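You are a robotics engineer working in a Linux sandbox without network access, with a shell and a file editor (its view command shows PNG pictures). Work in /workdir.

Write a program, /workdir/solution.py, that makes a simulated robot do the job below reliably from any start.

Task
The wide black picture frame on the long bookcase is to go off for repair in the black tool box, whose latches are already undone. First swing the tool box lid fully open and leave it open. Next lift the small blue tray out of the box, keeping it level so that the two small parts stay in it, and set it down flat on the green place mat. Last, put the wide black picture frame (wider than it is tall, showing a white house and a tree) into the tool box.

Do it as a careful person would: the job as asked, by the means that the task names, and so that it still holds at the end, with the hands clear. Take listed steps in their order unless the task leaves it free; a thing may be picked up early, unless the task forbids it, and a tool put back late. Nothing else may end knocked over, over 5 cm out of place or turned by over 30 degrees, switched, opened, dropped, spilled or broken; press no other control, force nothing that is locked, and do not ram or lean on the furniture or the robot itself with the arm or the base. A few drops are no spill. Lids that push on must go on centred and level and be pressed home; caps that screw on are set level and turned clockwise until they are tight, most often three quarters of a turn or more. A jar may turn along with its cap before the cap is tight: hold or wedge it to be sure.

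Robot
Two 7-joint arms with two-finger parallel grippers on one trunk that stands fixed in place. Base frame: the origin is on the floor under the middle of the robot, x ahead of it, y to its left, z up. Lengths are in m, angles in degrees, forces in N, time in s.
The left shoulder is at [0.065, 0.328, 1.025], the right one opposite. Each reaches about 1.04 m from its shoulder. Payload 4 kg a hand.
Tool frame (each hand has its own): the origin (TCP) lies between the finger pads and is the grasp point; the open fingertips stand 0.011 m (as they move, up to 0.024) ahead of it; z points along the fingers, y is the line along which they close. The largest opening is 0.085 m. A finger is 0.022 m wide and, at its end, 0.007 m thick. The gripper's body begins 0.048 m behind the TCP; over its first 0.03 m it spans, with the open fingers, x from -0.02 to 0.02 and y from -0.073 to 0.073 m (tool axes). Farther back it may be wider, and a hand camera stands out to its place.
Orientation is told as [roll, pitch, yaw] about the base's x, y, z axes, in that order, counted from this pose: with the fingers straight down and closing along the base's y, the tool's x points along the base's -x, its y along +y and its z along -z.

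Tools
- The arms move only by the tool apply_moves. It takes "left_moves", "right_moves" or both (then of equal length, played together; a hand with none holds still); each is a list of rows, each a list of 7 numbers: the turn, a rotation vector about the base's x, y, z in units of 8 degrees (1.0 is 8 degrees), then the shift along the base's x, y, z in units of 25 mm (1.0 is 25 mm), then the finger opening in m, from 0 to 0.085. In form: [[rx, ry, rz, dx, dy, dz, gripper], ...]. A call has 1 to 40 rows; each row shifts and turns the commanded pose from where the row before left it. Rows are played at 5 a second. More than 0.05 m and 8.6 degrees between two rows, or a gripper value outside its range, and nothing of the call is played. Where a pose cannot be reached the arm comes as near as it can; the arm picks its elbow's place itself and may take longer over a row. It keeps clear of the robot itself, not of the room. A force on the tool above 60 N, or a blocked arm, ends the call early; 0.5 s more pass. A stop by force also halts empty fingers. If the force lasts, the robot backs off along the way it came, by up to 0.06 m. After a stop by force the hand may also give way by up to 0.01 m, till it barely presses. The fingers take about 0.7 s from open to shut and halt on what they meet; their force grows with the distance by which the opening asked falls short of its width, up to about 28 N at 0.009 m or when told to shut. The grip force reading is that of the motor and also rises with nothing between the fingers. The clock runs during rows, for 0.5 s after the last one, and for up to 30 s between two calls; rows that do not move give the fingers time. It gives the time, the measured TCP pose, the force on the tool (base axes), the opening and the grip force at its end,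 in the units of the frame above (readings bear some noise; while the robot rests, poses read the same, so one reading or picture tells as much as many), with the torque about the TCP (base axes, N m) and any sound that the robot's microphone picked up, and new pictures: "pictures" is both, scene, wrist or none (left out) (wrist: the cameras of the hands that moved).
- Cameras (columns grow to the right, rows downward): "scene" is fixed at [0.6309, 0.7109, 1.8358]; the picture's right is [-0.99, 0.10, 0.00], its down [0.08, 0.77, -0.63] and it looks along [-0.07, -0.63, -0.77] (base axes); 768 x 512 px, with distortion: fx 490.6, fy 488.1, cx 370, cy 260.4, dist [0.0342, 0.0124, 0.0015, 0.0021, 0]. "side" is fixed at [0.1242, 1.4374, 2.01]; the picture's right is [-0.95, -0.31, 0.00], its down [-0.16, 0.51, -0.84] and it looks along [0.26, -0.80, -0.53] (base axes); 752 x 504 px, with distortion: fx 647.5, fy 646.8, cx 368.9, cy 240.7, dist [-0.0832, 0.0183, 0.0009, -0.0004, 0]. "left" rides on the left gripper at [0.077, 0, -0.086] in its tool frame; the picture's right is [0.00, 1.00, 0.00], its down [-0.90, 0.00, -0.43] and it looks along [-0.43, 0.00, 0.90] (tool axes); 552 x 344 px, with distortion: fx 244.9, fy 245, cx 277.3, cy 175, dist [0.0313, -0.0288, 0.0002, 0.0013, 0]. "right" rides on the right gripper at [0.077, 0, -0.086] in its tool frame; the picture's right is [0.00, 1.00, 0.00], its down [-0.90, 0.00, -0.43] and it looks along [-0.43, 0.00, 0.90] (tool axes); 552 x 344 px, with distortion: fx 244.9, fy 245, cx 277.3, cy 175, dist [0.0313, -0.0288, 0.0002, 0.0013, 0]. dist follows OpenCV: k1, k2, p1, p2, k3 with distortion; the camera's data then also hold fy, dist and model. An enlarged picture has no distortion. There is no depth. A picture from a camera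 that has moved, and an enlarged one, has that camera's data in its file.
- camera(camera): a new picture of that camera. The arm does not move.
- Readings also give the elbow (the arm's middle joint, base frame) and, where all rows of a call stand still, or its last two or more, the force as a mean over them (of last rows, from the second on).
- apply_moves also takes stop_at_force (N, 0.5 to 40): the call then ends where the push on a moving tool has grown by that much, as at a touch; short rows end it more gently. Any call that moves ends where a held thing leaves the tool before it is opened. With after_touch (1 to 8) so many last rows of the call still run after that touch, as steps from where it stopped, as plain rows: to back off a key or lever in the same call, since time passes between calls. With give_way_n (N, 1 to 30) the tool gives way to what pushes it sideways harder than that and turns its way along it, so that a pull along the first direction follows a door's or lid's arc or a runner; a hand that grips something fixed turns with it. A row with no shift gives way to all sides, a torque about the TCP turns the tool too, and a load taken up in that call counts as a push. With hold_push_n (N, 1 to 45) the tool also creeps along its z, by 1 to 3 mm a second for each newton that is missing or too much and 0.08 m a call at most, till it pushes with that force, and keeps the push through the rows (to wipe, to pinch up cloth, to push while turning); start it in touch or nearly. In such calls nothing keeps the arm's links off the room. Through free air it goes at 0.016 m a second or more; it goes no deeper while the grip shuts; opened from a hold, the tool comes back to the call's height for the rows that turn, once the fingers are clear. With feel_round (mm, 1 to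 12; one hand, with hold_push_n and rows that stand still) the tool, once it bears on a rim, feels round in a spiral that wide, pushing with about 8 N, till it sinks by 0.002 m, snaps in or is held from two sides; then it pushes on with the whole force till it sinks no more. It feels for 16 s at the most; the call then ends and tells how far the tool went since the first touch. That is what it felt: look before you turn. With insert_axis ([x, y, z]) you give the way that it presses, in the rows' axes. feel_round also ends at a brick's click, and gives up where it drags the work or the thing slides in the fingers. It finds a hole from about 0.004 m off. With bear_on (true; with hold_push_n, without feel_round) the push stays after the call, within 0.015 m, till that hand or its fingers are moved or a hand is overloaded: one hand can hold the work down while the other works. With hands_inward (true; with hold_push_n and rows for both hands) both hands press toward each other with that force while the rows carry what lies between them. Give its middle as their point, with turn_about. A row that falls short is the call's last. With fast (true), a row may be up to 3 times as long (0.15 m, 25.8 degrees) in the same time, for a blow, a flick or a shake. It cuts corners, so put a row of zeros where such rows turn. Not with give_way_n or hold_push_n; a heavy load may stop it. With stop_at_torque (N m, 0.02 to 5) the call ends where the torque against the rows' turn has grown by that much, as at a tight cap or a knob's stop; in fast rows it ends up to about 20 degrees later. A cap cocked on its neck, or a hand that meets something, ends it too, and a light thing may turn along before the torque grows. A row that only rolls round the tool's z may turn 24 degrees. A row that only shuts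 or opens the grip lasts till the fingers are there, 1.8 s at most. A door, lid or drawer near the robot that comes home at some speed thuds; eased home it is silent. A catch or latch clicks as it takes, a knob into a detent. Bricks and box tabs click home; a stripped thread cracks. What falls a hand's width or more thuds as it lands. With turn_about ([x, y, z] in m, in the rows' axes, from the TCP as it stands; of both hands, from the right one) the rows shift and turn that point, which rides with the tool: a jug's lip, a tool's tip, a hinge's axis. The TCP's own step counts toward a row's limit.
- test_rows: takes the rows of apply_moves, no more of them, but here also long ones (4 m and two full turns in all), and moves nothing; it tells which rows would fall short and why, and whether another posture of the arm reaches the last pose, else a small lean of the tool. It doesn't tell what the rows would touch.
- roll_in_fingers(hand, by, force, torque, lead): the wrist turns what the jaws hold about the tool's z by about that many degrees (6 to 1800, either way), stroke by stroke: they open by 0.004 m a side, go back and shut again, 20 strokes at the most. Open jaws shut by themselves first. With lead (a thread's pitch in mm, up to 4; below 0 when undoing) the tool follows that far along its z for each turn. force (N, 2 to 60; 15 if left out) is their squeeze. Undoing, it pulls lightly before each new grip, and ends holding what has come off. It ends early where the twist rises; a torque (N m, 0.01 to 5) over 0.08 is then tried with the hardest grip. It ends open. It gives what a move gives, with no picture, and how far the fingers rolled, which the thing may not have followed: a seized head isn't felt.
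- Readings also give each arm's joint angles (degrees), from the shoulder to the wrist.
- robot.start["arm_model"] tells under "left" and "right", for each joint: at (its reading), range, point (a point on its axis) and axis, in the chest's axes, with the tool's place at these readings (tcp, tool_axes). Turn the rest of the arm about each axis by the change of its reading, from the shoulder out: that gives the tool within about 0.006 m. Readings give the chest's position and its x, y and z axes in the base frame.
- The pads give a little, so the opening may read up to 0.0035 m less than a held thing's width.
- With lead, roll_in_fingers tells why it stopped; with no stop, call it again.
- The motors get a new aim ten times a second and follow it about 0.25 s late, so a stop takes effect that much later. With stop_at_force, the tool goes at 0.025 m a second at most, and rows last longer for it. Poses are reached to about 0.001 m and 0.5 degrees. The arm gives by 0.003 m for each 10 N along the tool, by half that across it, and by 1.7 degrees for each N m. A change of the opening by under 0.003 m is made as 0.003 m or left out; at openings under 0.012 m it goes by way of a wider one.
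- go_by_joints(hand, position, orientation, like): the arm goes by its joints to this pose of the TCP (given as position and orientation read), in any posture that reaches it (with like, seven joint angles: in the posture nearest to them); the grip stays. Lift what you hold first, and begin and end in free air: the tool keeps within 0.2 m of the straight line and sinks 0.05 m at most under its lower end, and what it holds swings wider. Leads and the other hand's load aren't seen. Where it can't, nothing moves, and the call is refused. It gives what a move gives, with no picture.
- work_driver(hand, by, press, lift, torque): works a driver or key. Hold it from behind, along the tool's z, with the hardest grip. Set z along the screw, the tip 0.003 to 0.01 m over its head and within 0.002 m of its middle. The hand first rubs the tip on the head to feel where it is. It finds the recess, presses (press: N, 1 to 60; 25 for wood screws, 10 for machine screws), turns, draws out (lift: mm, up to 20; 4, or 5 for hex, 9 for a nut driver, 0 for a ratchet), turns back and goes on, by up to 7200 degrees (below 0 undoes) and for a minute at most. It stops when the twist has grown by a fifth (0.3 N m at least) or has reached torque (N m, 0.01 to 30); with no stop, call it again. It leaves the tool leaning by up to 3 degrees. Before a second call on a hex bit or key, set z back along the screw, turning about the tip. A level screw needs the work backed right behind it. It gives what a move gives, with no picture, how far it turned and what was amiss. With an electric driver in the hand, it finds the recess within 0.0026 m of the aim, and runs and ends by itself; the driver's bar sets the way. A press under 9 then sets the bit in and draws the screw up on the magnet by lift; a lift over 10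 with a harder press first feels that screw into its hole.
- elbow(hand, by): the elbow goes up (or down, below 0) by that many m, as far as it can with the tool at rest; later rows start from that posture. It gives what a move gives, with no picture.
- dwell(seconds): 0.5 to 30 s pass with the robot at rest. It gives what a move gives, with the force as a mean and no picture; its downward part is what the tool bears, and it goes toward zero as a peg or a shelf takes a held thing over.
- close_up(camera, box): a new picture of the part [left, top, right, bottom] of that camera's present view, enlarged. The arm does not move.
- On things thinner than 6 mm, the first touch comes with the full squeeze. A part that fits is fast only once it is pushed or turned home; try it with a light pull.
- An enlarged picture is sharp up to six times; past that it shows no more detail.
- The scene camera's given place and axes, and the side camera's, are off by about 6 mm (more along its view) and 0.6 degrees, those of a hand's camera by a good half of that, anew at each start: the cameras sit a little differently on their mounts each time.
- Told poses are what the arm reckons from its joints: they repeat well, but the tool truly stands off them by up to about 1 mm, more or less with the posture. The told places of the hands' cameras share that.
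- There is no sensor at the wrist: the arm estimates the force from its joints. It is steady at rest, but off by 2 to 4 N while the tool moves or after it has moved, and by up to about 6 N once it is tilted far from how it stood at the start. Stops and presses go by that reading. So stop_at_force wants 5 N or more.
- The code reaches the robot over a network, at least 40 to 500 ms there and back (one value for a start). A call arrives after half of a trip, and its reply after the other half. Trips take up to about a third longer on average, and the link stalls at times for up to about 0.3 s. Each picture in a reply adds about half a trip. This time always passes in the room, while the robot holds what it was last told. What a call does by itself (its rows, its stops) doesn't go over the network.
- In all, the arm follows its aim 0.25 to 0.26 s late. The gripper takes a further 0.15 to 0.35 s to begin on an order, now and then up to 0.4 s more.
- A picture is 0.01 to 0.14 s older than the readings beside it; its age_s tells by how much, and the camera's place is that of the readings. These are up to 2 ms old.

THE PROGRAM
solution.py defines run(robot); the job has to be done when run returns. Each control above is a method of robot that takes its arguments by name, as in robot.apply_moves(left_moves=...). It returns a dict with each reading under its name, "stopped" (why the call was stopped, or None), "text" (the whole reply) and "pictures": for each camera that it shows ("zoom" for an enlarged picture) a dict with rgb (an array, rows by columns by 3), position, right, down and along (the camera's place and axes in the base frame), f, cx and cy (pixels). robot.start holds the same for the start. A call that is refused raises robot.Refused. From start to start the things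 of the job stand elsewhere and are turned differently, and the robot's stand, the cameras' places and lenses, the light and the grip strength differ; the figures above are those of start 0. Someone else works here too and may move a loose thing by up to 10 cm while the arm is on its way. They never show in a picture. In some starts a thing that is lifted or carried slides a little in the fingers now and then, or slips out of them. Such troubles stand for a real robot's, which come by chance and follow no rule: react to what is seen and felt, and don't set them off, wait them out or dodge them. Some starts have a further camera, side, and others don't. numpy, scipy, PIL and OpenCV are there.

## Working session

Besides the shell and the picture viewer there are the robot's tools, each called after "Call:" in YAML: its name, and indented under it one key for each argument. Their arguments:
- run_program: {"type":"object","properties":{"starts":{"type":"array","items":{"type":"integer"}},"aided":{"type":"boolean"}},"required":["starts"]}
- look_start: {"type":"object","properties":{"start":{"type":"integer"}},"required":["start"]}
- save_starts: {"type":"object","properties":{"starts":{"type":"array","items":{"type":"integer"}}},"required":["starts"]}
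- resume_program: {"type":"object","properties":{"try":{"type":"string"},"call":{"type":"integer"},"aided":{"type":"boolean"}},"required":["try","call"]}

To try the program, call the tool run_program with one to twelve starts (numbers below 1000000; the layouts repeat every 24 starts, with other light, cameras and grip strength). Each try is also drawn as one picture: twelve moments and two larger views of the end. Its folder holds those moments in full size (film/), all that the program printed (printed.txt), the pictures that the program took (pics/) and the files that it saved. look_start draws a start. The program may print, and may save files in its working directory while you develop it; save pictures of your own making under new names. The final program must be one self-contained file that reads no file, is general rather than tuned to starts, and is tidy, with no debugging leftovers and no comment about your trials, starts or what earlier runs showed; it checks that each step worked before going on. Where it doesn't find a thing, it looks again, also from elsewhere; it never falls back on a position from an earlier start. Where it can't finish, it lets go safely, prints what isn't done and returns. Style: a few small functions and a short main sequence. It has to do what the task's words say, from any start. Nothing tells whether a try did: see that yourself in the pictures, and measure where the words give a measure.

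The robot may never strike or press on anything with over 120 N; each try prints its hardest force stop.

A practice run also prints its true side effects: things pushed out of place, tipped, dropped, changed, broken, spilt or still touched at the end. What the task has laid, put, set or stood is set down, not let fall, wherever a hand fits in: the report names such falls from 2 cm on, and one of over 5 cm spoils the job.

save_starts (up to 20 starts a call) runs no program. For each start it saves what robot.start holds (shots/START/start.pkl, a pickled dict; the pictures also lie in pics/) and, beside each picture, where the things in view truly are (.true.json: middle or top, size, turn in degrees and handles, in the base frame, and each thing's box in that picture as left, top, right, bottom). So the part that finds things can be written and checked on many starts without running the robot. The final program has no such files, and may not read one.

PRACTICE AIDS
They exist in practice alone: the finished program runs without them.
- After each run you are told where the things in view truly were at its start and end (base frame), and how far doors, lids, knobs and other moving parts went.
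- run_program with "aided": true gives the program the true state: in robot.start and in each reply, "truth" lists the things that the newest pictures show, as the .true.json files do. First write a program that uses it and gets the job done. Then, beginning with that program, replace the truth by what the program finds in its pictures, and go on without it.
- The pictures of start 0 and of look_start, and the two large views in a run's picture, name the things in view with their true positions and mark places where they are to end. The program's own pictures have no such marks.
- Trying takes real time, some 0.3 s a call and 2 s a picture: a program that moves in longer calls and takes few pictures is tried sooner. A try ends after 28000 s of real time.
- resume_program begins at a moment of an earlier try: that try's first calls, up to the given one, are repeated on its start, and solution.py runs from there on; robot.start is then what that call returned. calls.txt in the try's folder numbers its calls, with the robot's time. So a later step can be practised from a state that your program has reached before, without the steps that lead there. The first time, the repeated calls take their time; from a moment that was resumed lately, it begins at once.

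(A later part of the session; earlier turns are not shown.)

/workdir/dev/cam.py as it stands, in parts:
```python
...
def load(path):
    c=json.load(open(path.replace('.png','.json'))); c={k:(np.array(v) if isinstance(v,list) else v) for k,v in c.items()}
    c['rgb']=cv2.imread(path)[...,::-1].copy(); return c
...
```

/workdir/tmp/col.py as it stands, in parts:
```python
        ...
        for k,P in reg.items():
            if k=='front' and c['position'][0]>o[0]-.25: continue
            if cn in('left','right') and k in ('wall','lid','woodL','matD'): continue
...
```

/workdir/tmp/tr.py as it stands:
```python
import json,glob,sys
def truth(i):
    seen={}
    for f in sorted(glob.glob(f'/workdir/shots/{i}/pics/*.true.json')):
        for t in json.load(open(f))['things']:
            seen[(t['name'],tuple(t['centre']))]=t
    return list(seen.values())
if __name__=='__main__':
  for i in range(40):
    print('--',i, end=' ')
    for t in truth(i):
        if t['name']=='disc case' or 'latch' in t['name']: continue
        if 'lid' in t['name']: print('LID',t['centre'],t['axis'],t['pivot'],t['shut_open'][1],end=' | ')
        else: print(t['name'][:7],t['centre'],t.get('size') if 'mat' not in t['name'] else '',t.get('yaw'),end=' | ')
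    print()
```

```bash
mkdir -p /workdir/src; cd /workdir; cat > src/a_geom.py <<'E'
"""Open the tool box, move the blue tray to the green mat, stand the black frame in the box.

Things are found by fitting simple block models to the pictures. Grasps are chosen among many
candidates by reach and clearance, and every step is checked before the next one begins.
Poses are 4 x 4 matrices in the base frame; lengths are in m, angles in degrees.
"""
import itertools

import cv2
import numpy as np
from scipy.spatial.transform import Rotation

SHELF = 0.93            # height of the bookcase top
HANDS = ("left", "right")


class Trouble(Exception):
    """A step could not be done this time."""


# ---------------------------------------------------------------- geometry

def shift(x=0.0, y=0.0, z=0.0):
    pose = np.eye(4)
    pose[:3, 3] = x, y, z
    return pose


def turn(axes, degrees):
    pose = np.eye(4)
    pose[:3, :3] = Rotation.from_euler(axes, degrees, degrees=True).as_matrix()
    return pose


def placed(x, y, yaw, z=SHELF):
    return shift(x, y, z) @ turn("z", yaw)


def inverse(pose):
    return np.linalg.inv(pose)


def apply(pose, points):
    """Points (n x 3) carried by one pose or by a stack of poses."""
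    return points @ np.swapaxes(pose[..., :3, :3], -1, -2) + pose[..., None, :3, 3]


def difference(start, end):
    """The rotation vector and the shift that lead from one pose to another."""
    rotation = Rotation.from_matrix(end[:3, :3] @ start[:3, :3].T)
    return rotation.as_rotvec(degrees=True), end[:3, 3] - start[:3, 3]


def near(one, other, distance, angle):
    rotation, offset = difference(one, other)
    return np.linalg.norm(offset) < distance and np.linalg.norm(rotation) < angle


def between(start, end, part):
    rotation, offset = difference(start, end)
    pose = shift(*(start[:3, 3] + part * offset))
    pose[:3, :3] = Rotation.from_rotvec(part * rotation, degrees=True).as_matrix() @ start[:3, :3]
    return pose


def heading(vector):
    return np.degrees(np.arctan2(vector[1], vector[0]))


def block(x, y, z, pose=np.eye(4)):
    """A cuboid, given by its three ranges in a frame, as (middle pose, half sizes)."""
    ranges = np.array([x, y, z], float)
    return pose @ shift(*ranges.mean(1)), np.ptp(ranges, axis=1) / 2


def moved(pose, blocks):
    return [(pose @ middle, half) for middle, half in blocks]


def corners(blocks):
    signs = np.array(list(itertools.product((-1, 1), repeat=3)))
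    return np.vstack([apply(middle, signs * half) for middle, half in blocks])


def surface(blocks, count):
    """About count points spread evenly over the blocks' faces, their normals, and the area of each."""
    area = sum(8 * half @ np.roll(half, 1) for _, half in blocks) / count
    points, normals = [], []
    for (middle, half), axis, side in itertools.product(blocks, range(3), (-1, 1)):
        n = int(round(4 * half[axis - 1] * half[axis - 2] / area))
        face = np.full((n, 3), float(side))
        face[:, axis - 1] = 2 * (np.arange(n) + 0.5) / max(n, 1) - 1
        face[:, axis - 2] = 2 * ((np.arange(n) * 0.618034 + 0.5) % 1) - 1
        points.append(apply(middle, face * half))
        normals.append(np.tile(side * middle[:3, axis], (n, 1)))
    return np.vstack(points), np.vstack(normals), area


def clearance(poses, balls, blocks):
    """The least gap between balls (x, y, z, radius), carried by each of the poses, and the blocks."""
    gap = np.full(np.shape(poses)[:-2], np.inf)
    for middle, half in blocks:
        out = np.abs(apply(inverse(middle) @ poses, balls[:, :3])) - half
        distance = np.linalg.norm(np.maximum(out, 0), axis=-1) + np.minimum(out.max(-1), 0)
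        gap = np.minimum(gap, (distance - balls[:, 3]).min(-1))
    return gap


# ---------------------------------------------------------------- the things
# Each thing's origin is the middle of its foot. The box's x points from its latches to its hinge.

RIM = 0.127             # height of the box's rim
FLOOR = 0.004           # height of the box's floor
OPEN = 100.0            # the lid's angle at its stop
HINGE = shift(0.106, 0, 0.123)
LID_REACH = 0.209       # from the hinge to the lid's front face
WALL = 0.21             # from the box's middle to the wall behind it
EDGE = -0.137           # from the box's middle to the bookcase's front edge

BODY = [block((-0.1, 0.1), (-0.197, 0.197), (0, RIM))]
LID = [block((-LID_REACH, -0.003), (-0.199, 0.199), (0.004, 0.062))]
BOX_WALLS = [block((-0.104, -0.093), (-0.2, 0.2), (0, RIM)), block((0.093, 0.112), (-0.2, 0.2), (0, RIM)),
             block((-0.1, 0.1), (-0.2, -0.189), (0, RIM)), block((-0.1, 0.1), (0.189, 0.2), (0, RIM))]
LATCHES = [block((-0.162, -0.1), (y - 0.026, y + 0.026), (0.082, 0.102)) for y in (-0.112, 0.112)]
BOOKCASE = [block((EDGE, WALL), (-2, 2), (-1, 0))]
BACK_WALL = [block((WALL, 1), (-2, 2), (-1, 2))]

MAT_TOP = 0.003
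MAT = [block((-0.117, 0.117), (-0.097, 0.097), (0, MAT_TOP))]

TRAY_END, TRAY_SIDE, TRAY_TOP = 0.065, 0.05, 0.02
TRAY = [block((-TRAY_SIDE, TRAY_SIDE), (-TRAY_END, TRAY_END), (0, TRAY_TOP))]

# The frame faces its -y. SLAB is the middle of its bottom edge, with z up along the leaning slab.
FRAME_HALF, FRAME_TALL, FRAME_THICK, BORDER = 0.086, 0.1445, 0.012, 0.014
SLAB = shift(0, -0.0256, 0.0012) @ turn("x", -12)
STRUT = shift(0, 0.0295, 0) @ turn("x", 18.5)
FRAME = [block((-FRAME_HALF, FRAME_HALF), (-FRAME_THICK / 2, FRAME_THICK / 2), (0, FRAME_TALL), SLAB),
         block((-0.026, 0.026), (-0.0015, 0.0015), (0, 0.094), STRUT)]


def lid_pose(box, angle):
    return box @ HINGE @ turn("y", angle)


def box_shape(angle):
    return BODY + moved(lid_pose(np.eye(4), angle), LID)


def finger_reach(opening):
    """How far the fingertips stand ahead of the TCP; they swing on links 57 mm long."""
    return np.sqrt(0.0573 ** 2 - (opening / 2 - 0.0055) ** 2) - 0.033


def finger_balls(opening):
    tip = finger_reach(opening)
    return np.array([(x, side * (opening / 2 + 0.004), tip - back, 0.0045)
                     for side in (-1, 1) for x in (-0.0065, 0.0065) for back in (0.0045, 0.014, 0.024, 0.034)])


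def hand_balls(opening):
    """The gripper behind its finger pads, with camera, plug and wrist, as balls in the tool frame."""
    balls = [(0, 0, -0.07, 0.022), (0.084, 0, -0.1, 0.02), (0.055, 0, -0.115, 0.014)]
    balls += [(0, 0, z, 0.04) for z in np.arange(-0.13, -0.29, -0.025)] + [(0, 0, -0.31, 0.055)]
    for side in (-1, 1):
        balls += [(0, side * (opening / 2 + 0.016), -0.032, 0.016), (0, side * 0.03, -0.066, 0.019),
                  (0, side * (0.044 + opening / 8), -0.06, 0.019), (0, side * 0.045, -0.088, 0.02),
                  (-0.04, side * 0.006, -0.098, 0.018), (-0.04, side * 0.006, -0.113, 0.018),
                  (0.06, side * 0.03, -0.155, 0.02), (0.06, side * 0.01, -0.155, 0.02)]
    return np.array(balls)
E
cat > src/b_see.py <<'E'


# ---------------------------------------------------------------- seeing

DARK, LIGHT, PHOTO, GREEN, BLUE = range(5)


def colour_evidence(rgb):
    """For each colour class a picture of how much each pixel speaks for it, from -1 to 1."""
    red, green, blue = cv2.GaussianBlur(rgb.astype(np.float32), (0, 0), 0.7).transpose(2, 0, 1)
    bright, warm = red + green + blue, red - blue
    dark = np.minimum((0.52 - bright / np.percentile(bright, 88)) / 0.1,
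                      (0.40 - warm / np.percentile(warm, 88)) / 0.1)
    greenness = np.log(green + 8) - 0.7 * np.log(red + 8) - 0.3 * np.log(blue + 8)
    greenness = np.minimum((greenness - np.median(greenness) - 0.11) / 0.06, (green - blue - 15) / 8)
    blueness = ((blue - red) / (blue + red + 30) - 0.08) / 0.08
    return np.clip([dark, -dark, np.minimum(-dark, 0), greenness, blueness], -1, 1).astype(np.float32)


class View:
    """One picture, freed of distortion, as colour evidence."""

    def __init__(self, picture):
        self.lens = np.array([[picture["f"], 0, picture["cx"]],
                              [0, picture.get("fy", picture["f"]), picture["cy"]], [0, 0, 1]], float)
        self.pose = shift(*picture["position"])
        self.pose[:3, :3] = np.transpose([picture["right"], picture["down"], picture["along"]])
        distortion = np.array(picture.get("dist", np.zeros(5)), float)
        self.maps = np.array([cv2.undistort(layer, self.lens, distortion)
                              for layer in colour_evidence(picture["rgb"])])
        self.valid = np.zeros(self.maps.shape[1:], np.uint8)
        self.valid[2:-2, 2:-2] = 1

    def pixels(self, seen):
        """Columns and rows of points given in the camera's frame."""
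        flat = seen[..., :2] / np.maximum(seen[..., 2:], 0.005)
        return flat * self.lens[[0, 1], [0, 1]] + self.lens[:2, 2]

    def outline(self, blocks):
        """The mask of the pixels that the blocks cover."""
        mask = np.zeros_like(self.valid)
        for one in blocks:
            pixels = self.pixels(apply(inverse(self.pose), corners([one])))
            cv2.fillConvexPoly(mask, cv2.convexHull(np.clip(pixels, -3e4, 3e4).round().astype(np.int32)), 1)
        return mask

    def without(self, blocks, margin=3):
        """This view with no evidence where the blocks are."""
        view = copy.copy(self)
        view.valid = self.valid & (1 - cv2.dilate(self.outline(blocks), np.ones((2 * margin + 1,) * 2, np.uint8)))
        return view


class Model:
    """Coloured points on a thing's surface, to be held against views."""

    def __init__(self, blocks, colour, count):
        self.points, self.normals, self.area = surface(blocks, count)
        self.colours = colour(self.points, self.normals) if callable(colour) else np.full(len(self.points), colour)

    def measure(self, poses, views):
        """For each pose: the evidence summed over the area that it would cover, and that area."""
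        support, extent = np.zeros((2, len(poses)))
        for view, first in itertools.product(views, range(0, len(poses), 2000)):
            part = slice(first, first + 2000)
            relative = (inverse(view.pose) @ poses[part]).astype(np.float32)
            seen = apply(relative, self.points.astype(np.float32))
            normals = self.normals.astype(np.float32) @ np.swapaxes(relative[:, :3, :3], 1, 2)
            facing = np.maximum(-np.einsum("pnk,pnk->pn", seen, normals), 0)
            pixels = np.rint(view.pixels(seen)).astype(int)
            column = np.clip(pixels[..., 0], 0, view.valid.shape[1] - 1)
            row = np.clip(pixels[..., 1], 0, view.valid.shape[0] - 1)
            weight = self.area * facing / np.einsum("pnk,pnk->pn", seen, seen) ** 1.5 * view.valid[row, column]
            support[part] += (weight * view.maps[self.colours, row, column]).sum(1)
            extent[part] += (weight * (self.colours != PHOTO)).sum(1)
        return support, extent

    def match(self, poses, views):
        """How well the views agree with each pose, from -1 to 1."""
        support, extent = self.measure(np.reshape(poses, (-1, 4, 4)), views)
        return support / (extent + 1e-4)

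    def refine(self, pose, views, step=0.008):
        """The best pose near by, found by sliding and turning the thing on its support."""
        while step > 0.0004:
            origin = shift(*pose[:3, 3])
            trials = np.array([origin @ placed(step * x, step * y, 500 * step * yaw, 0) @ inverse(origin) @ pose
                               for x, y, yaw in itertools.product((0, -1, 1), repeat=3)])
            best = self.measure(trials, views)[0].argmax()
            pose, step = trials[best], step if best else step / 2
        return pose


def grid(xs, ys, yaws, base=np.eye(4)):
    """Poses at all the given places and turns in the base pose's frame."""
    spots = np.array([shift(x, y) for x in xs for y in ys])
    turns = np.array([turn("z", yaw) for yaw in yaws])
    return (base @ spots[:, None] @ turns[None]).reshape(-1, 4, 4)


def best_fit(rough, fine, poses, views, tries=1):
    """The best of the poses, refined, and how well it matches."""
    support = rough.measure(poses, views)[0]
    found = []
    for _ in range(tries):
        pose = poses[support.argmax()]
        found.append(fine.refine(pose, views))
        alike = (np.linalg.norm(poses[:, :3, 3] - pose[:3, 3], axis=1) < 0.04)
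        support[alike & (np.einsum("pij,ij->p", poses[:, :3, :3], pose[:3, :3]) > 2.7)] = -np.inf
    pose = found[fine.measure(np.array(found), views)[0].argmax()]
    return pose, fine.match(pose, views)[0]


def frame_colours(points, normals):
    on_slab = apply(inverse(SLAB), points)
    photo = ((normals @ SLAB[:3, 1] < -0.99) & (np.abs(on_slab[:, 0]) < FRAME_HALF - BORDER)
             & (np.abs(on_slab[:, 2] - FRAME_TALL / 2) < FRAME_TALL / 2 - BORDER))
    return np.where(photo, PHOTO, DARK)


def locate_box(views):
    """The shut box, anywhere about the robot: a dark block with light wood beside it and a wall behind."""
    places = np.arange(-1.1, 1.1, 0.03)
    poses = grid(places, places, np.arange(0, 360, 10), shift(z=SHELF))
    distance = np.linalg.norm(poses[:, :2, 3], axis=1)
    ahead = np.einsum("pk,pk->p", poses[:, :2, 0], poses[:, :2, 3])
    poses = poses[(distance < 1.05) & (ahead > 0.45) & (poses[:, 0, 3] > -0.1)]
    around = [[block((EDGE, WALL), (0.22, 0.6), (-0.001, 0))], [block((EDGE, WALL), (-0.6, -0.22), (-0.001, 0))],
              [block((WALL, WALL + 0.001), (-0.4, 0.4), (0.1, 0.3))]]
    score = 2 * Model(box_shape(0), DARK, 100).match(poses, views)
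    likely = np.argsort(-score)[:len(poses) // 3]
    score = score[likely] + sum(Model(part, LIGHT, 50).match(poses[likely], views) for part in around)
    model = Model(box_shape(0), DARK, 3000)
    pose = model.refine(poses[likely[score.argmax()]], views)
    return pose, model.match(pose, views)[0]


def locate_mat(views, box):
    poses = grid(np.arange(-0.06, 0.14, 0.02), np.arange(-0.8, 0.8, 0.02), range(0, 180, 15), box)
    views = [view.without(moved(box, BODY)) for view in views]
    return best_fit(Model(MAT, GREEN, 200), Model(MAT, GREEN, 3000), poses, views)


def locate_frame(views, box, lid):
    """The frame on the bookcase; the box and the dark floor below the edge tell nothing about it."""
    known = moved(box, box_shape(lid) + [block((EDGE - 0.1, EDGE - 0.004), (y, y + 0.1), (-0.001, 0))
                                         for y in np.arange(-1, 1, 0.1)])
    views = [view.without(known) for view in views]
    sides = np.arange(0.22, 0.75, 0.015)
    poses = grid(np.arange(EDGE, WALL, 0.015), np.r_[-sides, sides], range(0, 360, 12), box)
    return best_fit(Model(FRAME, frame_colours, 250), Model(FRAME, frame_colours, 4000), poses, views, tries=4)
E
sed -i 's/^import itertools/import copy\nimport itertools/' src/a_geom.py
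cat > dev/t_see.py <<'E'
import sys,pickle,time; sys.path.insert(0,'/workdir/tmp')
exec(open('/workdir/src/a_geom.py').read()+open('/workdir/src/b_see.py').read())
from tr import truth
np.set_printoptions(suppress=True,precision=1,linewidth=200)
def true_poses(things):
    o={}
    for t in things:
        if t['name']=='tool box lid':
            a=heading(t['axis'])-90; o['box']=placed(t['pivot'][0],t['pivot'][1],a)@shift(-0.106); o['lid']=t['now']
        if t['name']=='cork place mat': o['mat']=placed(*t['centre'][:2],t['yaw']+90)
        if t['name']=='label dish': o['tray']=placed(*t['centre'][:2],t['yaw']+90,t['foot_top_z'][0])
        if t['name']=='picture frame' and abs(t['size'][0]-0.172)<.002: o['frame']=placed(*t['centre'][:2],t['yaw'],t['foot_top_z'][0])
    return o
def err(a,b,sym=360):
    d=heading(a[:2,0])-heading(b[:2,0]); return np.r_[(a[:2,3]-b[:2,3])*1000,(d+sym/2)%sym-sym/2]
if __name__=='__main__':
  for i in map(int,sys.argv[1:]):
    s=pickle.load(open(f'/workdir/shots/{i}/start.pkl','rb')); T=true_poses(truth(i))
    v=[View(s['pictures'][c]) for c in ['scene']]
    t=time.time(); box,m=locate_box(v); t1=time.time(); mat,mm=locate_mat(v,box); fr,fm=locate_frame(v,box,0)
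    print(i,'box',err(box,T['box']),round(m,2),'mat',err(mat,T['mat'],180),round(mm,2),'frame',err(fr,T['frame']),round(fm,2),round(t1-t,1),round(time.time()-t1,1))
E
python3 dev/t_see.py $(seq 0 39)
```

```text
0 box [-2.5  1.   0. ] 0.93 mat [-6.   2.5 -1.8] 0.83 frame [-0.5  9.   3.2] 0.92 0.6 2.4
1 box [29.5 -6.5  4.2] 0.71 mat [ 4.3 -1.4  0.2] 0.83 frame [12.5  4.6  1. ] 0.86 0.5 2.3
2 box [15.5 16.5 -0.8] 0.92 mat [ 1.  17.7 -0.2] 0.81 frame [ 9.6 35.1 -2. ] 0.91 0.4 2.2
3 box [  6.  -10.    0.8] 0.9 mat [-3.   1.   0.5] 0.85 frame [ 21.9 -21.2 178.2] 0.31 0.4 2.2
4 box [-7.  -6.5  0.2] 0.94 mat [-13.5  -6.5  -2.2] 0.81 frame [-3.8 14.2 -5.3] 0.86 0.4 2.4
5 box [-505. -629.  -59.] 0.81 mat [-1300.6 -1316.6   -66. ] 0.0 frame [ 30.5 208.9 -61. ] 0.64 0.5 2.3
6 box [-401.  -493.   -82.5] -0.02 mat [-1202.   -867.9   -82.5] 0.0 frame [-202.1  127.4   19.5] 0.68 0.4 2.4
7 box [ 3.  -1.   0.5] 0.91 mat [-0.5  5.  -0.2] 0.86 frame [ 0.4 10.2 -1.2] 0.45 0.5 2.7
8 box [ 8. -7.  2.] 0.94 mat [ 0.1 -9.2 -2. ] 0.81 frame [  -1.2    5.1 -179.8] 0.69 0.4 2.3
9 box [ -6.5 -11.5   0.2] 0.93 mat [-12.   -9.5  -1.8] 0.83 frame [-7.6  7.   0.2] 0.48 0.4 2.0
10 box [10.  10.  -0.2] 0.81 mat [ 4.9  0.1 -0.2] 0.71 frame [-109.2 -132.4 -167.2] 0.0 0.4 2.0
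11 box [ 44.  -24.5 -14.8] 0.76 mat [ 4.4 -3.3  1. ] 0.84 frame [-324.2 -269.5 -171.3] 0.42 0.4 2.5
12 box [ 8. -1.  3.] 0.92 mat [ 0.3 -1.4 -0. ] 0.82 frame [11.2 10.7 -7.5] 0.4 0.5 2.3
13 box [-426.  714.   46.] 0.0 mat [13.5  4.4  0.7] 0.53 frame [-345.3  899.3 -110. ] 0.0 0.5 1.9
14 box [-4.   5.5 -0.2] 0.92 mat [-8.5  5.  -0.5] 0.82 frame [ 66.  104.7  93.5] 0.2 0.4 2.7
15 box [ -4.  -20.5   0. ] 0.91 mat [ -6.  -10.   -1.5] 0.81 frame [-82.  52. 103.] 0.3 0.5 2.4
16 box [ 14.  -26.   -1.5] 0.92 mat [  6.4 -17.6  -1. ] 0.86 frame [ 24.7  51.6 -48.8] 0.51 0.5 2.3
17 box [16.  -1.  -0.5] 0.87 mat [2.  6.2 0.2] 0.8 frame [ -45.2  931.2 -111.5] 0.0 0.5 2.3
18 box [ 4.5 -1.5  1. ] 0.96 mat [-4.9  3.4 -0.5] 0.82 frame [ 7.4 13.6 -0.8] 0.88 0.5 2.3
19 box [ 10. -12.   0.] 0.92 mat [-4.  0.  2.] 0.81 frame [8.5 8.  0.2] 0.81 0.5 2.8
20 box [-11.5 -12.5   0. ] 0.91 mat [-6.6 -2.6  0.2] 0.85 frame [-6.5 -9.8 -0.2] 0.81 0.5 2.7
21 box [53.  14.  17.8] 0.74 mat [-6.  -0.5 87.8] 0.49 frame [19.8 13.1  2. ] 0.91 0.5 2.5
22 box [  7.  -12.    0.5] 0.91 mat [ 1.  -3.   1.5] 0.84 frame [15.9 -9.7 -1. ] 0.85 0.4 2.6
23 box [  6.   -4.5 -11.3] 0.64 mat [-2.   8.2 -1.3] 0.61 frame [-298.9  -92.6   44. ] 0.61 0.6 2.6
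24 box [  5.  -16.   -0.5] 0.87 mat [-6.  -1.8 -0.5] 0.33 frame [-1.  -5.7  3.2] 0.89 0.5 2.4
25 box [  9.  -11.    0.5] 0.9 mat [ 6.   0.5 -0. ] 0.86 frame [12.4  5.9  1.2] 0.83 0.5 2.4
26 box [ 15.5 -10.5   1. ] 0.85 mat [ -8.7 -38.9  89. ] 0.54 frame [-0.5 -6.  -0.8] 0.19 0.4 2.8
27 box [-474.5 -565.5  -72.2] 0.44 mat [-1254.7 -1082.2   -72.2] 0.0 frame [4.7 0.  0.8] 0.91 0.4 2.4
28 box [ 11.5 -21.   -0.2] 0.9 mat [-0.5 -8.4  0.5] 0.82 frame [-3.1  5.9 -3.8] 0.91 0.5 2.4
29 box [ 23.5 -12.5 -15.5] 0.59 mat [ 2.8 -5.2  1.5] 0.8 frame [-258.  -203.3  121.8] 0.56 0.5 2.7
30 box [  7.5 -22.5  -7.8] 0.81 mat [-6.1 -4.5  0.7] 0.4 frame [-252.4  -63.   116.5] 0.57 0.5 2.4
31 box [30.  2. -3.] 0.9 mat [11.8 13.6 -0.5] 0.67 frame [15.2 15.6 -0.5] 0.61 0.5 2.2
32 box [ 13. -14.   1.] 0.93 mat [ 2.6 -1.1  0.2] 0.84 frame [ -1.1  -3.3 179. ] 0.68 0.5 2.3
33 box [-546.  686.   48.] 0.0 mat [ 2.5 -0.9  1.5] 0.17 frame [-490.9  912.2 -107.2] 0.17 0.4 2.2
34 box [ 30. -10.  -4.] 0.84 mat [14.8  2.   0.5] 0.85 frame [14.2  6.  -0.2] 0.51 0.4 2.4
35 box [-4.  -8.   0.2] 0.87 mat [-9.5 -3.  -0.2] 0.79 frame [-4.1 14.  -3.5] 0.27 0.5 2.2
36 box [ 8.  -1.   1.5] 0.89 mat [-19.9 -17.6  89.5] 0.42 frame [ 1.9 -1.4  0. ] 0.93 0.5 2.6
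37 box [27.   4.5 -3.2] 0.86 mat [ 4.8 18.2  0. ] 0.85 frame [-28.5  39.2  -4.5] 0.4 0.5 2.3
38 box [ 8.5 -2.  -0.5] 0.91 mat [-4.7  0.7 -0.3] 0.82 frame [ 4.5  2.  -2. ] 0.13 0.5 2.3
39 box [ -1.  -21.    0.5] 0.87 mat [-2.  -5.5 -0.2] 0.82 frame [-89.   41.3  98.5] 0.06 0.4 2.3
```

```bash
cd /workdir; python3 - <<'E'
s=open('src/b_see.py').read()
s=s.replace('''    def __init__(self, picture):
''','''    def __init__(self, picture, robot_balls):
''').replace('''        self.valid[2:-2, 2:-2] = 1
''','''        self.valid[2:-2, 2:-2] = 1
        for seen, radius in zip(apply(inverse(self.pose), robot_balls[:, :3]), robot_balls[:, 3]):
            if seen[2] > radius + 0.01:
                size = 1.15 * radius * picture["f"] / seen[2] + 3
                cv2.circle(self.valid, tuple(int(n) for n in self.pixels(seen)), int(size), 0, -1)
''').replace('"""One picture, freed of distortion, as colour evidence."""','"""One picture, freed of distortion, as colour evidence; there is none where the robot is in the way."""')
s+='''

def locate_tray(views, box):
    """The tray on the floor of the box or on the bookcase."""
    inside = grid(np.arange(-0.05, 0.051, 0.0125), np.arange(-0.14, 0.141, 0.0125), range(0, 180, 10),
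                  box @ shift(z=FLOOR))
    sides = np.arange(0.25, 0.7, 0.015)
    outside = grid(np.arange(EDGE, WALL, 0.015), np.r_[-sides, sides], range(0, 180, 15), box @ shift(z=MAT_TOP))
    return best_fit(Model(TRAY, BLUE, 200), Model(TRAY, BLUE, 4000), np.vstack([inside, outside]), views)


def lid_angle(views, box):
    angles = np.arange(0, 112, 2.0)
    poses = np.array([lid_pose(box, angle) for angle in angles])
    views = [view.without(moved(box, BODY), margin=0) for view in views]
    return angles[Model(LID, DARK, 3000).measure(poses, views)[0].argmax()]
'''
open('src/b_see.py','w').write(s)
E
cat > src/c_arm.py <<'E'


# ---------------------------------------------------------------- the arms

UPPER_ARM, FOREARM, WRIST = 0.421, 0.314, 0.31
FAST, GENTLE, CREEP = 0.04, 0.012, 0.003        # the length of a row


def pointing(azimuth, pitch, roll=0.0):
    """Fingers down with the camera ahead, then pitched forward, faced round and rolled."""
    return turn("z", azimuth) @ turn("y", -pitch) @ turn("x", 180) @ turn("z", roll)


def fill_in(way, step=0.02, angle=8.0):
    """The poses along a way, no farther apart than a step and an angle."""
    poses = [way[0]]
    for start, end in zip(way, way[1:]):
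        rotation, offset = difference(start, end)
        count = int(np.ceil(max(np.linalg.norm(offset) / step, np.linalg.norm(rotation) / angle, 1e-6)))
        poses += [between(start, end, (n + 1) / count) for n in range(count)]
    return np.array(poses)


class Arm:
    def __init__(self, robot, name):
        self.robot, self.name = robot, name
        self.reading = robot.start
        self.opening = 0.085
        self.shoulder = np.add(robot.start["chest position"], robot.start["arm_model"][name]["point"][1])

    def read(self, what):
        return np.array(self.reading[f"{self.name}_{what}"], float)

    @property
    def pose(self):
        return shift(*self.read("position")) @ turn("xyz", self.read("orientation")) @ turn("y", 180)

    def balls(self):
        """The whole arm as balls in the base frame."""
        hand = np.vstack([finger_balls(self.read("opening")), hand_balls(self.read("opening"))])
        hand[:, :3] = apply(self.pose, hand[:, :3])
        joints = [self.shoulder, self.read("elbow"), (self.pose @ shift(z=-WRIST))[:3, 3]]
        links = np.vstack([np.linspace(start, end, 12) for start, end in zip(joints, joints[1:])])
        return np.vstack([hand, np.c_[links, np.full(len(links), 0.06)]])

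    def strain(self, poses):
        """How near the poses come to the limits of reach and wrist bend: 0 is easy, infinite is too far."""
        along = poses[..., :3, 2]
        span = poses[..., :3, 3] - WRIST * along - self.shoulder
        length = np.linalg.norm(span, axis=-1)
        span = span / length[..., None]
        up = np.array([0, 0, 1.0]) - span[..., 2:] * span
        up /= np.linalg.norm(up, axis=-1, keepdims=True)
        cosine = np.clip((length ** 2 + FOREARM ** 2 - UPPER_ARM ** 2) / (2 * length * FOREARM), -1, 1)[..., None]
        forearm = cosine * span - np.sqrt(1 - cosine ** 2) * up
        bend = np.degrees(np.arccos(np.clip((forearm * along).sum(-1), -1, 1)))
        worst = np.max([(length - 0.64) / 0.088, (0.34 - length) / 0.08, (bend - 92) / 24], axis=0)
        return np.where(worst > 1, np.inf, np.maximum(worst, 0) ** 2)

    def rows(self, way, step, angle):
        poses = fill_in([self.pose, *way], step, angle)
        steps = [difference(start, end) for start, end in zip(poses, poses[1:])]
        return [[*(rotation / 8).tolist(), *(offset / 0.025).tolist(), self.opening] for rotation, offset in steps]

    def can_follow(self, way):
        reply = self.robot.test_rows(**{f"{self.name}_moves": self.rows(way, 1.0, 90)})
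        return not any("fall short" in key for key in reply)

    def play(self, rows, **options):
        for first in range(0, len(rows), 40):
            self.reading = self.robot.apply_moves(**{f"{self.name}_moves": rows[first:first + 40]}, **options)
            if self.reading["stopped"]:
                return False
        return True

    def move(self, way, step=FAST, **options):
        """Follow the way to its end; a stop or a shortfall is trouble."""
        self.play(self.rows(way, step, min(7.5, 350 * step)), **options)
        if not near(self.pose, way[-1], 0.008, 4):
            raise Trouble(f"the {self.name} hand did not get there ({self.reading['stopped'] or 'out of reach'})")

    def touch(self, goal, step=CREEP, force=5.0):
        """Go toward the goal till something is felt; tells whether something was."""
        return not self.play(self.rows([goal], step, 2), stop_at_force=force)

    def grip(self, opening):
        """Set the fingers and tell the opening that they come to."""
        self.opening = opening
        self.play([[0, 0, 0, 0, 0, 0, opening]] * 3)
        return float(self.read("opening"))

    def ready(self, target):
        """A pose in free air, close to the body, from which the hand's camera looks toward the target."""
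        azimuth = heading(target[:2] - self.shoulder[:2])
        return placed(*self.shoulder[:2], azimuth, 1.26) @ shift(0.36) @ pointing(0, 52)

    def rest(self):
        """Go to the ready pose straight ahead, in the posture with the elbow up and the wrist untwisted."""
        home = self.ready(self.shoulder + [1, 0, 0])
        orientation = Rotation.from_matrix((home @ turn("y", 180))[:3, :3]).as_euler("xyz", degrees=True)
        self.reading = self.robot.go_by_joints(hand=self.name, position=home[:3, 3].tolist(),
                                               orientation=orientation.tolist(), like=[0, -23, 0, 102, 0, 50, 0])

    def withdraw(self):
        """Draw the empty hand back along its fingers, up over the box's rim and toward the body."""
        back = self.pose @ shift(z=-0.055)
        above = shift(z=max(SHELF + RIM + 0.05 - back[2, 3], 0)) @ back
        self.move([back, above], GENTLE)
        self.move([self.ready(above[:3, 3])])
E
cat > src/d_plan.py <<'E'


# ---------------------------------------------------------------- choosing ways

CAGE = 0.028            # the opening with which the fingers take the lid's lip between them
PINCH_AT = 60.0         # the lid's angle at which they shut on it, before it can fall open
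LIP = shift(-0.214, 0, 0.009)
TRAY_OPENING, FRAME_OPENING = 0.032, 0.055
CARRY = RIM + 0.022     # the height at which a load passes over the rim


def whole_hand(opening):
    return np.vstack([finger_balls(opening), hand_balls(opening)])


def as_balls(blocks, count=250):
    points = np.vstack([surface(blocks, count)[0], corners(blocks)])
    return np.c_[points, np.zeros(len(points))]


def carried(pose, balls):
    return np.c_[apply(pose, balls[:, :3]), balls[:, 3]]


def open_box(box):
    """What a hand or its load must keep off when the lid stands open."""
    return moved(box, BOX_WALLS + LATCHES + BACK_WALL) + moved(lid_pose(box, OPEN), LID)


def swing(start, ends):
    """The angle of the turn from one pose to each of the others."""
    cosine = ((start[..., :3, :3] * ends[..., :3, :3]).sum((-1, -2)) - 1) / 2
    return np.degrees(np.arccos(np.clip(cosine, -1, 1)))


def first_that_works(plans, what, limit=40):
    """The first of the plans, each (arm, way, ...), whose way the arm can follow."""
    for plan in itertools.islice(plans, limit):
        if plan[0].can_follow(plan[1]):
            return plan
    raise Trouble(f"no way was found to {what}")


def lip_pose(box, angle, stance):
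    """Where the level hand is when the lid stands at that angle with its lip between the fingers."""
    lip = (lid_pose(box, angle) @ LIP)[:3, 3]
    beyond = np.interp(angle, [0, 10, 45], [0.0035, 0.004, 0.011])
    corner = finger_reach(CAGE) * stance[0, 2] + 0.011 * abs(stance[0, 0])
    return placed(*lip[:2], heading(box[:2, 0]), lip[2]) @ shift(beyond - corner) @ stance


def lid_plans(arm, box, angle):
    """Ways to take the lip from the front and swing it, the easiest first, each with the hand's stance."""
    options = []
    for azimuth, roll in itertools.product((0, 10, -10, 20, -20, 30, -30), (90, -90)):
        stance = pointing(azimuth, 90, roll)
        arc = [lip_pose(box, one, stance) for one in np.linspace(angle, OPEN, 5)]
        way = [arc[0] @ shift(z=-0.04), *arc, arc[-1] @ shift(z=-0.055)]
        cost = arm.strain(np.array(way)).max() + (azimuth / 25) ** 2 + swing(arm.pose, way[0]) / 180
        obstacles = moved(box, BODY + LATCHES + BOOKCASE) + moved(lid_pose(box, angle), LID)
        if cost < np.inf and clearance(fill_in([arm.pose, way[0]]), whole_hand(CAGE), obstacles).min() > 0.01:
            options.append((cost, way, stance))
    return ((arm, way, stance) for _, way, stance in sorted(options, key=lambda option: option[0]))


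def tray_grasps():
    """Pinches of the tray's wall, as tool poses in the tray's frame, each with its cost."""
    walls = [(yaw, TRAY_END - 0.002) for yaw in (0, 180)] + [(yaw, TRAY_SIDE - 0.002) for yaw in (90, 270)]
    for (yaw, wall), along, facing, pitch in itertools.product(walls, (0, 0.008, -0.008, 0.016, -0.016),
                                                               (0, 180), range(-10, 30, 5)):
        height = FLOOR + 0.002 + 0.024 * np.cos(np.radians(pitch)) + 0.011 * abs(np.sin(np.radians(pitch)))
        yield turn("z", yaw) @ shift(along, wall, height) @ pointing(facing, pitch), abs(along) / 0.03 + abs(pitch) / 60


def tray_places(box, mat):
    """Tray poses well inside the mat, and what stands in the way there: the box, and whatever is past the mat."""
    spots = grid((-0.02, 0, 0.02), (-0.015, 0, 0.015), range(0, 360, 15), mat @ shift(z=MAT_TOP))
    spots = spots[(np.abs(apply(inverse(mat) @ spots, corners(TRAY))[..., :2]) < MAT[0][1][:2] - 0.012).all((1, 2))]
    extent = apply(inverse(box) @ mat, corners(MAT))[:, 1]
    beyond = (extent.max() + 0.01, 2) if extent.mean() > 0 else (-2, extent.min() - 0.01)
    return spots, open_box(box) + [block((EDGE, WALL), beyond, (0, 0.14), box)]


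def over(pose, height):
    """The pose of a thing moved straight up till its foot is at that height above the bookcase."""
    return shift(z=SHELF + height - pose[2, 3]) @ pose


def toward(arm, pose, distance):
    """The pose moved level toward the arm's shoulder."""
    direction = arm.shoulder[:2] - pose[:2, 3]
    return shift(*(distance * direction / np.linalg.norm(direction))) @ pose


def tray_plans(arm, box, tray, mat):
    """Ways (above, grasp, lifted, over the mat, on the mat) that keep the tray level, the best first."""
    spots, obstacles = tray_places(box, mat)
    hand = whole_hand(TRAY_OPENING)
    lifted = toward(arm, over(tray, CARRY), 0.02)
    options = []
    for grasp, cost in tray_grasps():
        gap = clearance(tray @ grasp, hand, obstacles)
        cost += arm.strain(np.array([tray @ grasp, lifted @ grasp])).max() + swing(arm.pose, tray @ grasp) / 120
        if gap < 0.004 or cost == np.inf:
            continue
        gaps = clearance(spots @ grasp, hand, obstacles)
        costs = (cost + 0.008 / gap + np.where(gaps > 0.004, 0.008 / np.maximum(gaps, 0.004), np.inf)
                 + arm.strain(shift(z=CARRY) @ spots @ grasp) + swing(tray, spots) / 180
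                 + np.linalg.norm(spots[:, :2, 3] - mat[:2, 3], axis=1) / 0.06)
        options += [(costs[n], grasp, spots[n]) for n in np.argsort(costs)[:4] if costs[n] < np.inf]
    for _, grasp, spot in sorted(options, key=lambda option: option[0]):
        above = toward(arm, over(tray, max(RIM - 0.02, 0.06)), 0.01) @ grasp
        way = [above, tray @ grasp, lifted @ grasp, over(spot, CARRY) @ grasp, spot @ grasp]
        load = np.vstack([hand, carried(inverse(grasp), as_balls(TRAY, 100))])
        if (clearance(fill_in([arm.pose, *way[:2]]), hand, obstacles).min() > 0.004
                and clearance(fill_in(way[1:]), load, obstacles).min() > 0.002):
            yield arm, way, grasp


def frame_grasps():
    """Pinches of the frame's top edge, as tool poses in the frame's own frame, each with its cost."""
    for along, slant, facing in itertools.product((0, 0.025, -0.025, 0.05, -0.05), range(-60, 61, 15), (0, 180)):
        depth = 0.008 * np.cos(np.radians(slant)) ** 2
        grasp = SLAB @ shift(along, 0, FRAME_TALL - depth) @ turn("y", slant) @ pointing(facing, 0)
        if clearance(grasp, hand_balls(0.0), FRAME) > 0.004:
            yield grasp, (along / 0.045) ** 2 + (slant / 60) ** 2


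def tipped(angle):
    """The frame tipped forward over its bottom edge, or (below 0) back over the foot of its strut."""
    edge = shift(0, -0.026 if angle > 0 else 0.03, 0)
    return edge @ turn("x", angle) @ inverse(edge)


def frame_places(box):
    """Poses in which the frame stands on the floor of the box, and how far each is from its walls."""
    spots = grid((-0.025, 0, 0.025), np.arange(-0.12, 0.121, 0.03), range(0, 360, 10), box @ shift(z=FLOOR))
    gaps = clearance(spots, as_balls(FRAME, 400), moved(box, BOX_WALLS))
    return spots[gaps > 0.016], gaps[gaps > 0.016]


def frame_plans(arm, box, frame):
    """Ways (hover, astride, shut, raised, lifted, over the box, in the box) for the frame, the best first.

    Where the hand cannot line up with the frame, it comes astride the top edge at a slant and tips the
    frame toward itself before it shuts.
    """
    obstacles = open_box(box)
    hand = whole_hand(FRAME_OPENING)
    spots, room = frame_places(box)
    options = []
    for grasp, base_cost in frame_grasps():
        gaps = clearance(spots @ grasp, hand, obstacles)
        place_costs = (np.where(gaps > 0.008, 0.008 / np.maximum(gaps, 0.008), np.inf) + 0.015 / room
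                       + arm.strain(shift(z=CARRY) @ spots @ grasp))
        for tip in (0, 8, -8, 16, -16, 24, -24, 32, -32):
            shut = frame @ tipped(tip) @ grasp
            astride = shift(*((frame @ grasp)[:3, 3] - shut[:3, 3])) @ shut
            picks = np.array([astride @ shift(z=-0.06), astride, shut, shift(z=0.02) @ shut])
            cost = base_cost + (tip / 14) ** 2 + arm.strain(picks).max() + swing(arm.pose, shut) / 120
            if cost < np.inf and clearance(picks, hand, obstacles).min() > 0.008:
                costs = cost + place_costs + swing(shut, spots @ grasp) / 150
                options += [(costs[n], grasp, picks, spots[n]) for n in np.argsort(costs)[:3] if costs[n] < np.inf]
    for _, grasp, picks, spot in sorted(options, key=lambda option: option[0]):
        load = np.vstack([hand, carried(inverse(grasp), as_balls(FRAME))])
        if clearance(fill_in([arm.pose, picks[0]]), hand, obstacles + moved(frame, FRAME)).min() < 0.008:
            continue
        for pull in (0.03, 0.09, 0.15, 0.21):
            way = [*picks, toward(arm, shift(z=CARRY) @ picks[2], pull), over(spot, CARRY) @ grasp, spot @ grasp]
            poses = fill_in(way[3:])
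            if arm.strain(poses).max() < np.inf and clearance(poses, load, obstacles).min() > 0.004:
                yield arm, way, grasp
                break
E
cat > dev/t_plan.py <<'E'
import sys,pickle,time; sys.path.insert(0,'/workdir/tmp'); sys.path.insert(0,'/workdir/dev')
from t_see import *
exec(open('/workdir/src/c_arm.py').read()+open('/workdir/src/d_plan.py').read())
class Fake:
    def __init__(s,st): s.start=dict(st)
def setpose(a,P):
    a.reading=dict(a.reading); a.reading[a.name+'_position']=P[:3,3]; a.reading[a.name+'_orientation']=Rotation.from_matrix((P@turn('y',180))[:3,:3]).as_euler('xyz',degrees=True)
def desc(P):
    z=P[:3,2]; return 'p%s tilt%.0f az%.0f cam%.0f'%((P[:3,3]*100).round(),np.degrees(np.arccos(-z[2])),heading(z),heading(P[:3,0]))
if __name__=='__main__':
  for i in map(int,sys.argv[1:]):
    s=pickle.load(open(f'/workdir/shots/{i}/start.pkl','rb')); T=true_poses(truth(i)); box=T['box']
    arms=[Arm(Fake(s),h) for h in HANDS]
    nearest=lambda p:min(arms,key=lambda a:np.linalg.norm(a.shoulder-p))
    print('---',i); t=time.time()
    a=nearest(box[:3,3]); setpose(a,a.ready(box[:3,3])); p=next(lid_plans(a,box,0),None); print(' lid',a.name,p and desc(p[1][1]),end=' ')
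    tray=box@shift(z=FLOOR); a=nearest((box[:3,3]*2+T['mat'][:3,3])/3); setpose(a,a.ready(box[:3,3]))
    p=next(tray_plans(a,box,tray,T['mat']),None); print('| tray',a.name,p and desc(p[1][1]),'->',p and desc(p[1][-1]),'%.1fs'%(time.time()-t)); t=time.time()
    a=nearest(T['frame'][:3,3]); setpose(a,a.ready(T['frame'][:3,3]))
    p=next(frame_plans(a,box,T['frame']),None); print(' frame',a.name,p and desc(p[1][1]),p and 'drag %.0f'%(1000*np.linalg.norm(p[1][1][:3,3]-p[1][2][:3,3])),'->',p and desc(p[1][-1]),p and 'strain %.2f'%a.strain(np.array(p[1])).max(),'%.1fs'%(time.time()-t))
E
python3 dev/t_plan.py $(seq 0 23) | sed 's/\. / /g;s/\.]/]/g'
```

```text
--- 0
 lid left p[ 55   1 106] tilt90 az-0 cam-90 | tray left p[69  7 97] tilt15 az-0 cam0 -> p[62 35 97] tilt15 az90 cam90 0.3s
 frame right p[ 62 -37 107] tilt46 az25 cam49 drag 0 -> p[ 68  -5 107] tilt46 az58 cam82 strain 0.03 1.1s
--- 1
 lid left p[ 55   1 106] tilt90 az-0 cam-90 | tray left p[69  7 97] tilt15 az-0 cam0 -> p[62 35 97] tilt15 az90 cam90 0.3s
 frame right p[ 66 -32 107] tilt46 az59 cam83 drag 0 -> p[ 68  -5 107] tilt46 az58 cam82 strain 0.03 1.0s
--- 2
 lid left p[ 55   1 106] tilt90 az-0 cam-90 | tray left p[69  7 97] tilt15 az-0 cam0 -> p[62 35 97] tilt15 az90 cam90 0.3s
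 frame right p[ 73 -39 107] tilt46 az-36 cam-12 drag 0 -> p[ 68  -5 107] tilt46 az58 cam82 strain 0.03 1.1s
--- 3
 lid left p[ 50   1 106] tilt90 az-0 cam-90 | tray left p[63  7 97] tilt10 az-0 cam0 -> p[57 34 96] tilt10 az90 cam90 0.4s
 frame right p[ 61 -29 107] tilt46 az-22 cam-46 drag 0 -> p[ 63  -5 107] tilt46 az72 cam48 strain 0.03 1.1s
--- 4
 lid left p[ 55   1 106] tilt90 az-0 cam-90 | tray left p[69  7 97] tilt15 az-0 cam0 -> p[62 35 97] tilt15 az90 cam90 0.3s
 frame right p[ 72 -39 107] tilt46 az-40 cam-16 drag 0 -> p[ 68  -5 107] tilt46 az58 cam82 strain 0.03 1.0s
--- 5
 lid left p[ 55   1 106] tilt90 az-0 cam-90 | tray left p[70  7 97] tilt20 az-0 cam0 -> p[71 39 97] tilt20 az37 cam37 0.4s
 frame right p[ 68 -38 107] tilt46 az58 cam34 drag 0 -> p[ 68  -5 107] tilt46 az72 cam48 strain 0.38 1.0s
--- 6
 lid left p[ 50   1 106] tilt90 az-0 cam-90 | tray left p[63  7 97] tilt10 az-0 cam0 -> p[57 34 96] tilt10 az90 cam90 0.4s
 frame right p[ 67 -45 107] tilt46 az48 cam24 drag 0 -> p[ 63  -5 107] tilt46 az72 cam48 strain 0.05 1.0s
--- 7
 lid left p[ 50   1 106] tilt90 az-0 cam-90 | tray left p[63  7 97] tilt10 az-0 cam0 -> p[57 34 96] tilt10 az90 cam90 0.4s
 frame right p[ 54 -39 107] tilt32 az82 cam-71 drag 0 -> p[ 63  -5 107] tilt32 az50 cam-103 strain 0.67 1.2s
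--- 8
 lid left p[ 60   6 106] tilt90 az-0 cam-90 | tray left p[75 12 97] tilt25 az-0 cam0 -> p[70 45 97] tilt25 az45 cam45 0.3s
 frame right p[ 73 -24 107] tilt46 az-30 cam-54 drag 0 -> p[ 72  -5 107] tilt46 az72 cam48 strain 0.91 1.0s
--- 9
 lid left p[ 50   6 106] tilt90 az10 cam-80 | tray left p[63 12 97] tilt10 az-0 cam0 -> p[57 39 96] tilt10 az90 cam90 0.4s
 frame right p[ 73 -39 107] tilt36 az63 cam105 drag 19 -> p[ 63   0 107] tilt32 az50 cam77 strain 0.85 1.1s
--- 10
 lid left p[ 55   6 106] tilt90 az10 cam-80 | tray left p[68 12 97] tilt15 az-0 cam0 -> p[62 41 97] tilt15 az75 cam75 0.4s
 frame right p[ 66 -30 107] tilt46 az-73 cam-49 drag 0 -> p[ 68   0 107] tilt46 az58 cam82 strain 0.42 0.9s
--- 11
 lid left p[ 50   6 106] tilt90 az10 cam-80 | tray left p[63 12 97] tilt10 az-0 cam0 -> p[57 39 96] tilt10 az90 cam90 0.4s
 frame right None None -> None None 14.9s
--- 12
 lid left p[ 55   1 106] tilt90 az-0 cam-90 | tray left p[68  7 97] tilt15 az-0 cam0 -> p[62 36 97] tilt15 az75 cam75 0.2s
 frame right p[ 82 -37 107] tilt48 az-54 cam-92 drag 20 -> p[ 68  -5 107] tilt46 az72 cam48 strain 0.38 1.0s
--- 13
 lid left p[ 50   1 106] tilt90 az-0 cam-90 | tray left p[63  7 97] tilt10 az-0 cam0 -> p[57 34 96] tilt10 az90 cam90 0.3s
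 frame right p[ 73 -30 107] tilt46 az-12 cam-36 drag 0 -> p[ 63  -5 107] tilt46 az72 cam48 strain 0.03 1.0s
--- 14
 lid left p[ 55   1 106] tilt90 az-0 cam-90 | tray left p[69  7 97] tilt15 az-0 cam0 -> p[62 35 97] tilt15 az90 cam90 0.3s
 frame right p[ 68 -34 107] tilt46 az15 cam-9 drag 0 -> p[ 68  -5 107] tilt46 az72 cam48 strain 0.38 1.0s
--- 15
 lid left p[ 50   6 106] tilt90 az10 cam-80 | tray left p[63 12 97] tilt10 az-0 cam0 -> p[57 39 96] tilt10 az90 cam90 0.4s
 frame right p[ 58 -35 107] tilt46 az-4 cam-28 drag 0 -> p[ 63  -0 107] tilt46 az72 cam48 strain 0.06 1.1s
--- 16
 lid left p[ 55   1 106] tilt90 az-0 cam-90 | tray left p[69  7 97] tilt15 az-0 cam0 -> p[62 35 97] tilt15 az90 cam90 0.3s
 frame right p[ 80 -29 107] tilt46 az-46 cam-70 drag 0 -> p[ 68  -5 107] tilt46 az72 cam48 strain 0.38 1.0s
--- 17
 lid left p[ 50   6 106] tilt90 az10 cam-80 | tray left p[63 12 97] tilt10 az-0 cam0 -> p[57 39 96] tilt10 az90 cam90 0.4s
 frame right p[ 56 -32 107] tilt46 az-37 cam-61 drag 0 -> p[ 63  -0 107] tilt46 az72 cam48 strain 0.06 1.1s
--- 18
 lid left p[ 50   1 106] tilt90 az-0 cam-90 | tray left p[63  7 97] tilt10 az-0 cam0 -> p[57 34 96] tilt10 az90 cam90 0.3s
 frame right p[ 68 -33 107] tilt32 az-60 cam-33 drag 0 -> p[ 63  -5 107] tilt32 az50 cam77 strain 0.40 1.0s
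--- 19
 lid left p[ 55   6 106] tilt90 az10 cam-80 | tray left p[68 12 97] tilt15 az-0 cam0 -> p[62 41 97] tilt15 az75 cam75 0.3s
 frame right p[ 64 -25 107] tilt46 az-27 cam-3 drag 0 -> p[ 68   0 107] tilt46 az58 cam82 strain 0.07 1.0s
--- 20
 lid right p[ 40 -38 106] tilt90 az-65 cam25 | tray right p[ 44 -52  97] tilt10 az-45 cam-45 -> p[ 66 -26  96] tilt10 az-75 cam-75 0.5s
 frame right p[ 20 -83 107] tilt19 az-85 cam-44 drag 0 -> p[ 49 -47 107] tilt19 az7 cam48 strain 0.00 1.0s
--- 21
 lid left p[ 50   6 106] tilt90 az10 cam-80 | tray left p[63 12 97] tilt10 az-0 cam0 -> p[57 39 96] tilt10 az90 cam90 0.4s
 frame right p[ 73 -35 107] tilt46 az-63 cam-87 drag 0 -> p[ 63  -0 107] tilt46 az72 cam48 strain 0.13 1.0s
--- 22
 lid left p[ 55   6 106] tilt90 az10 cam-80 | tray left p[69 12 97] tilt15 az-0 cam0 -> p[62 40 97] tilt15 az90 cam90 0.3s
 frame right p[ 76 -38 107] tilt46 az-26 cam-2 drag 0 -> p[ 68   0 107] tilt46 az58 cam82 strain 0.07 1.0s
--- 23
 lid left p[ 55   6 106] tilt90 az10 cam-80 | tray left p[68 12 97] tilt15 az-0 cam0 -> p[62 41 97] tilt15 az75 cam75 0.3s
 frame right p[ 73 -41 107] tilt45 az-67 cam-59 drag 20 -> p[ 68   0 107] tilt46 az58 cam82 strain 0.37 1.0s
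```

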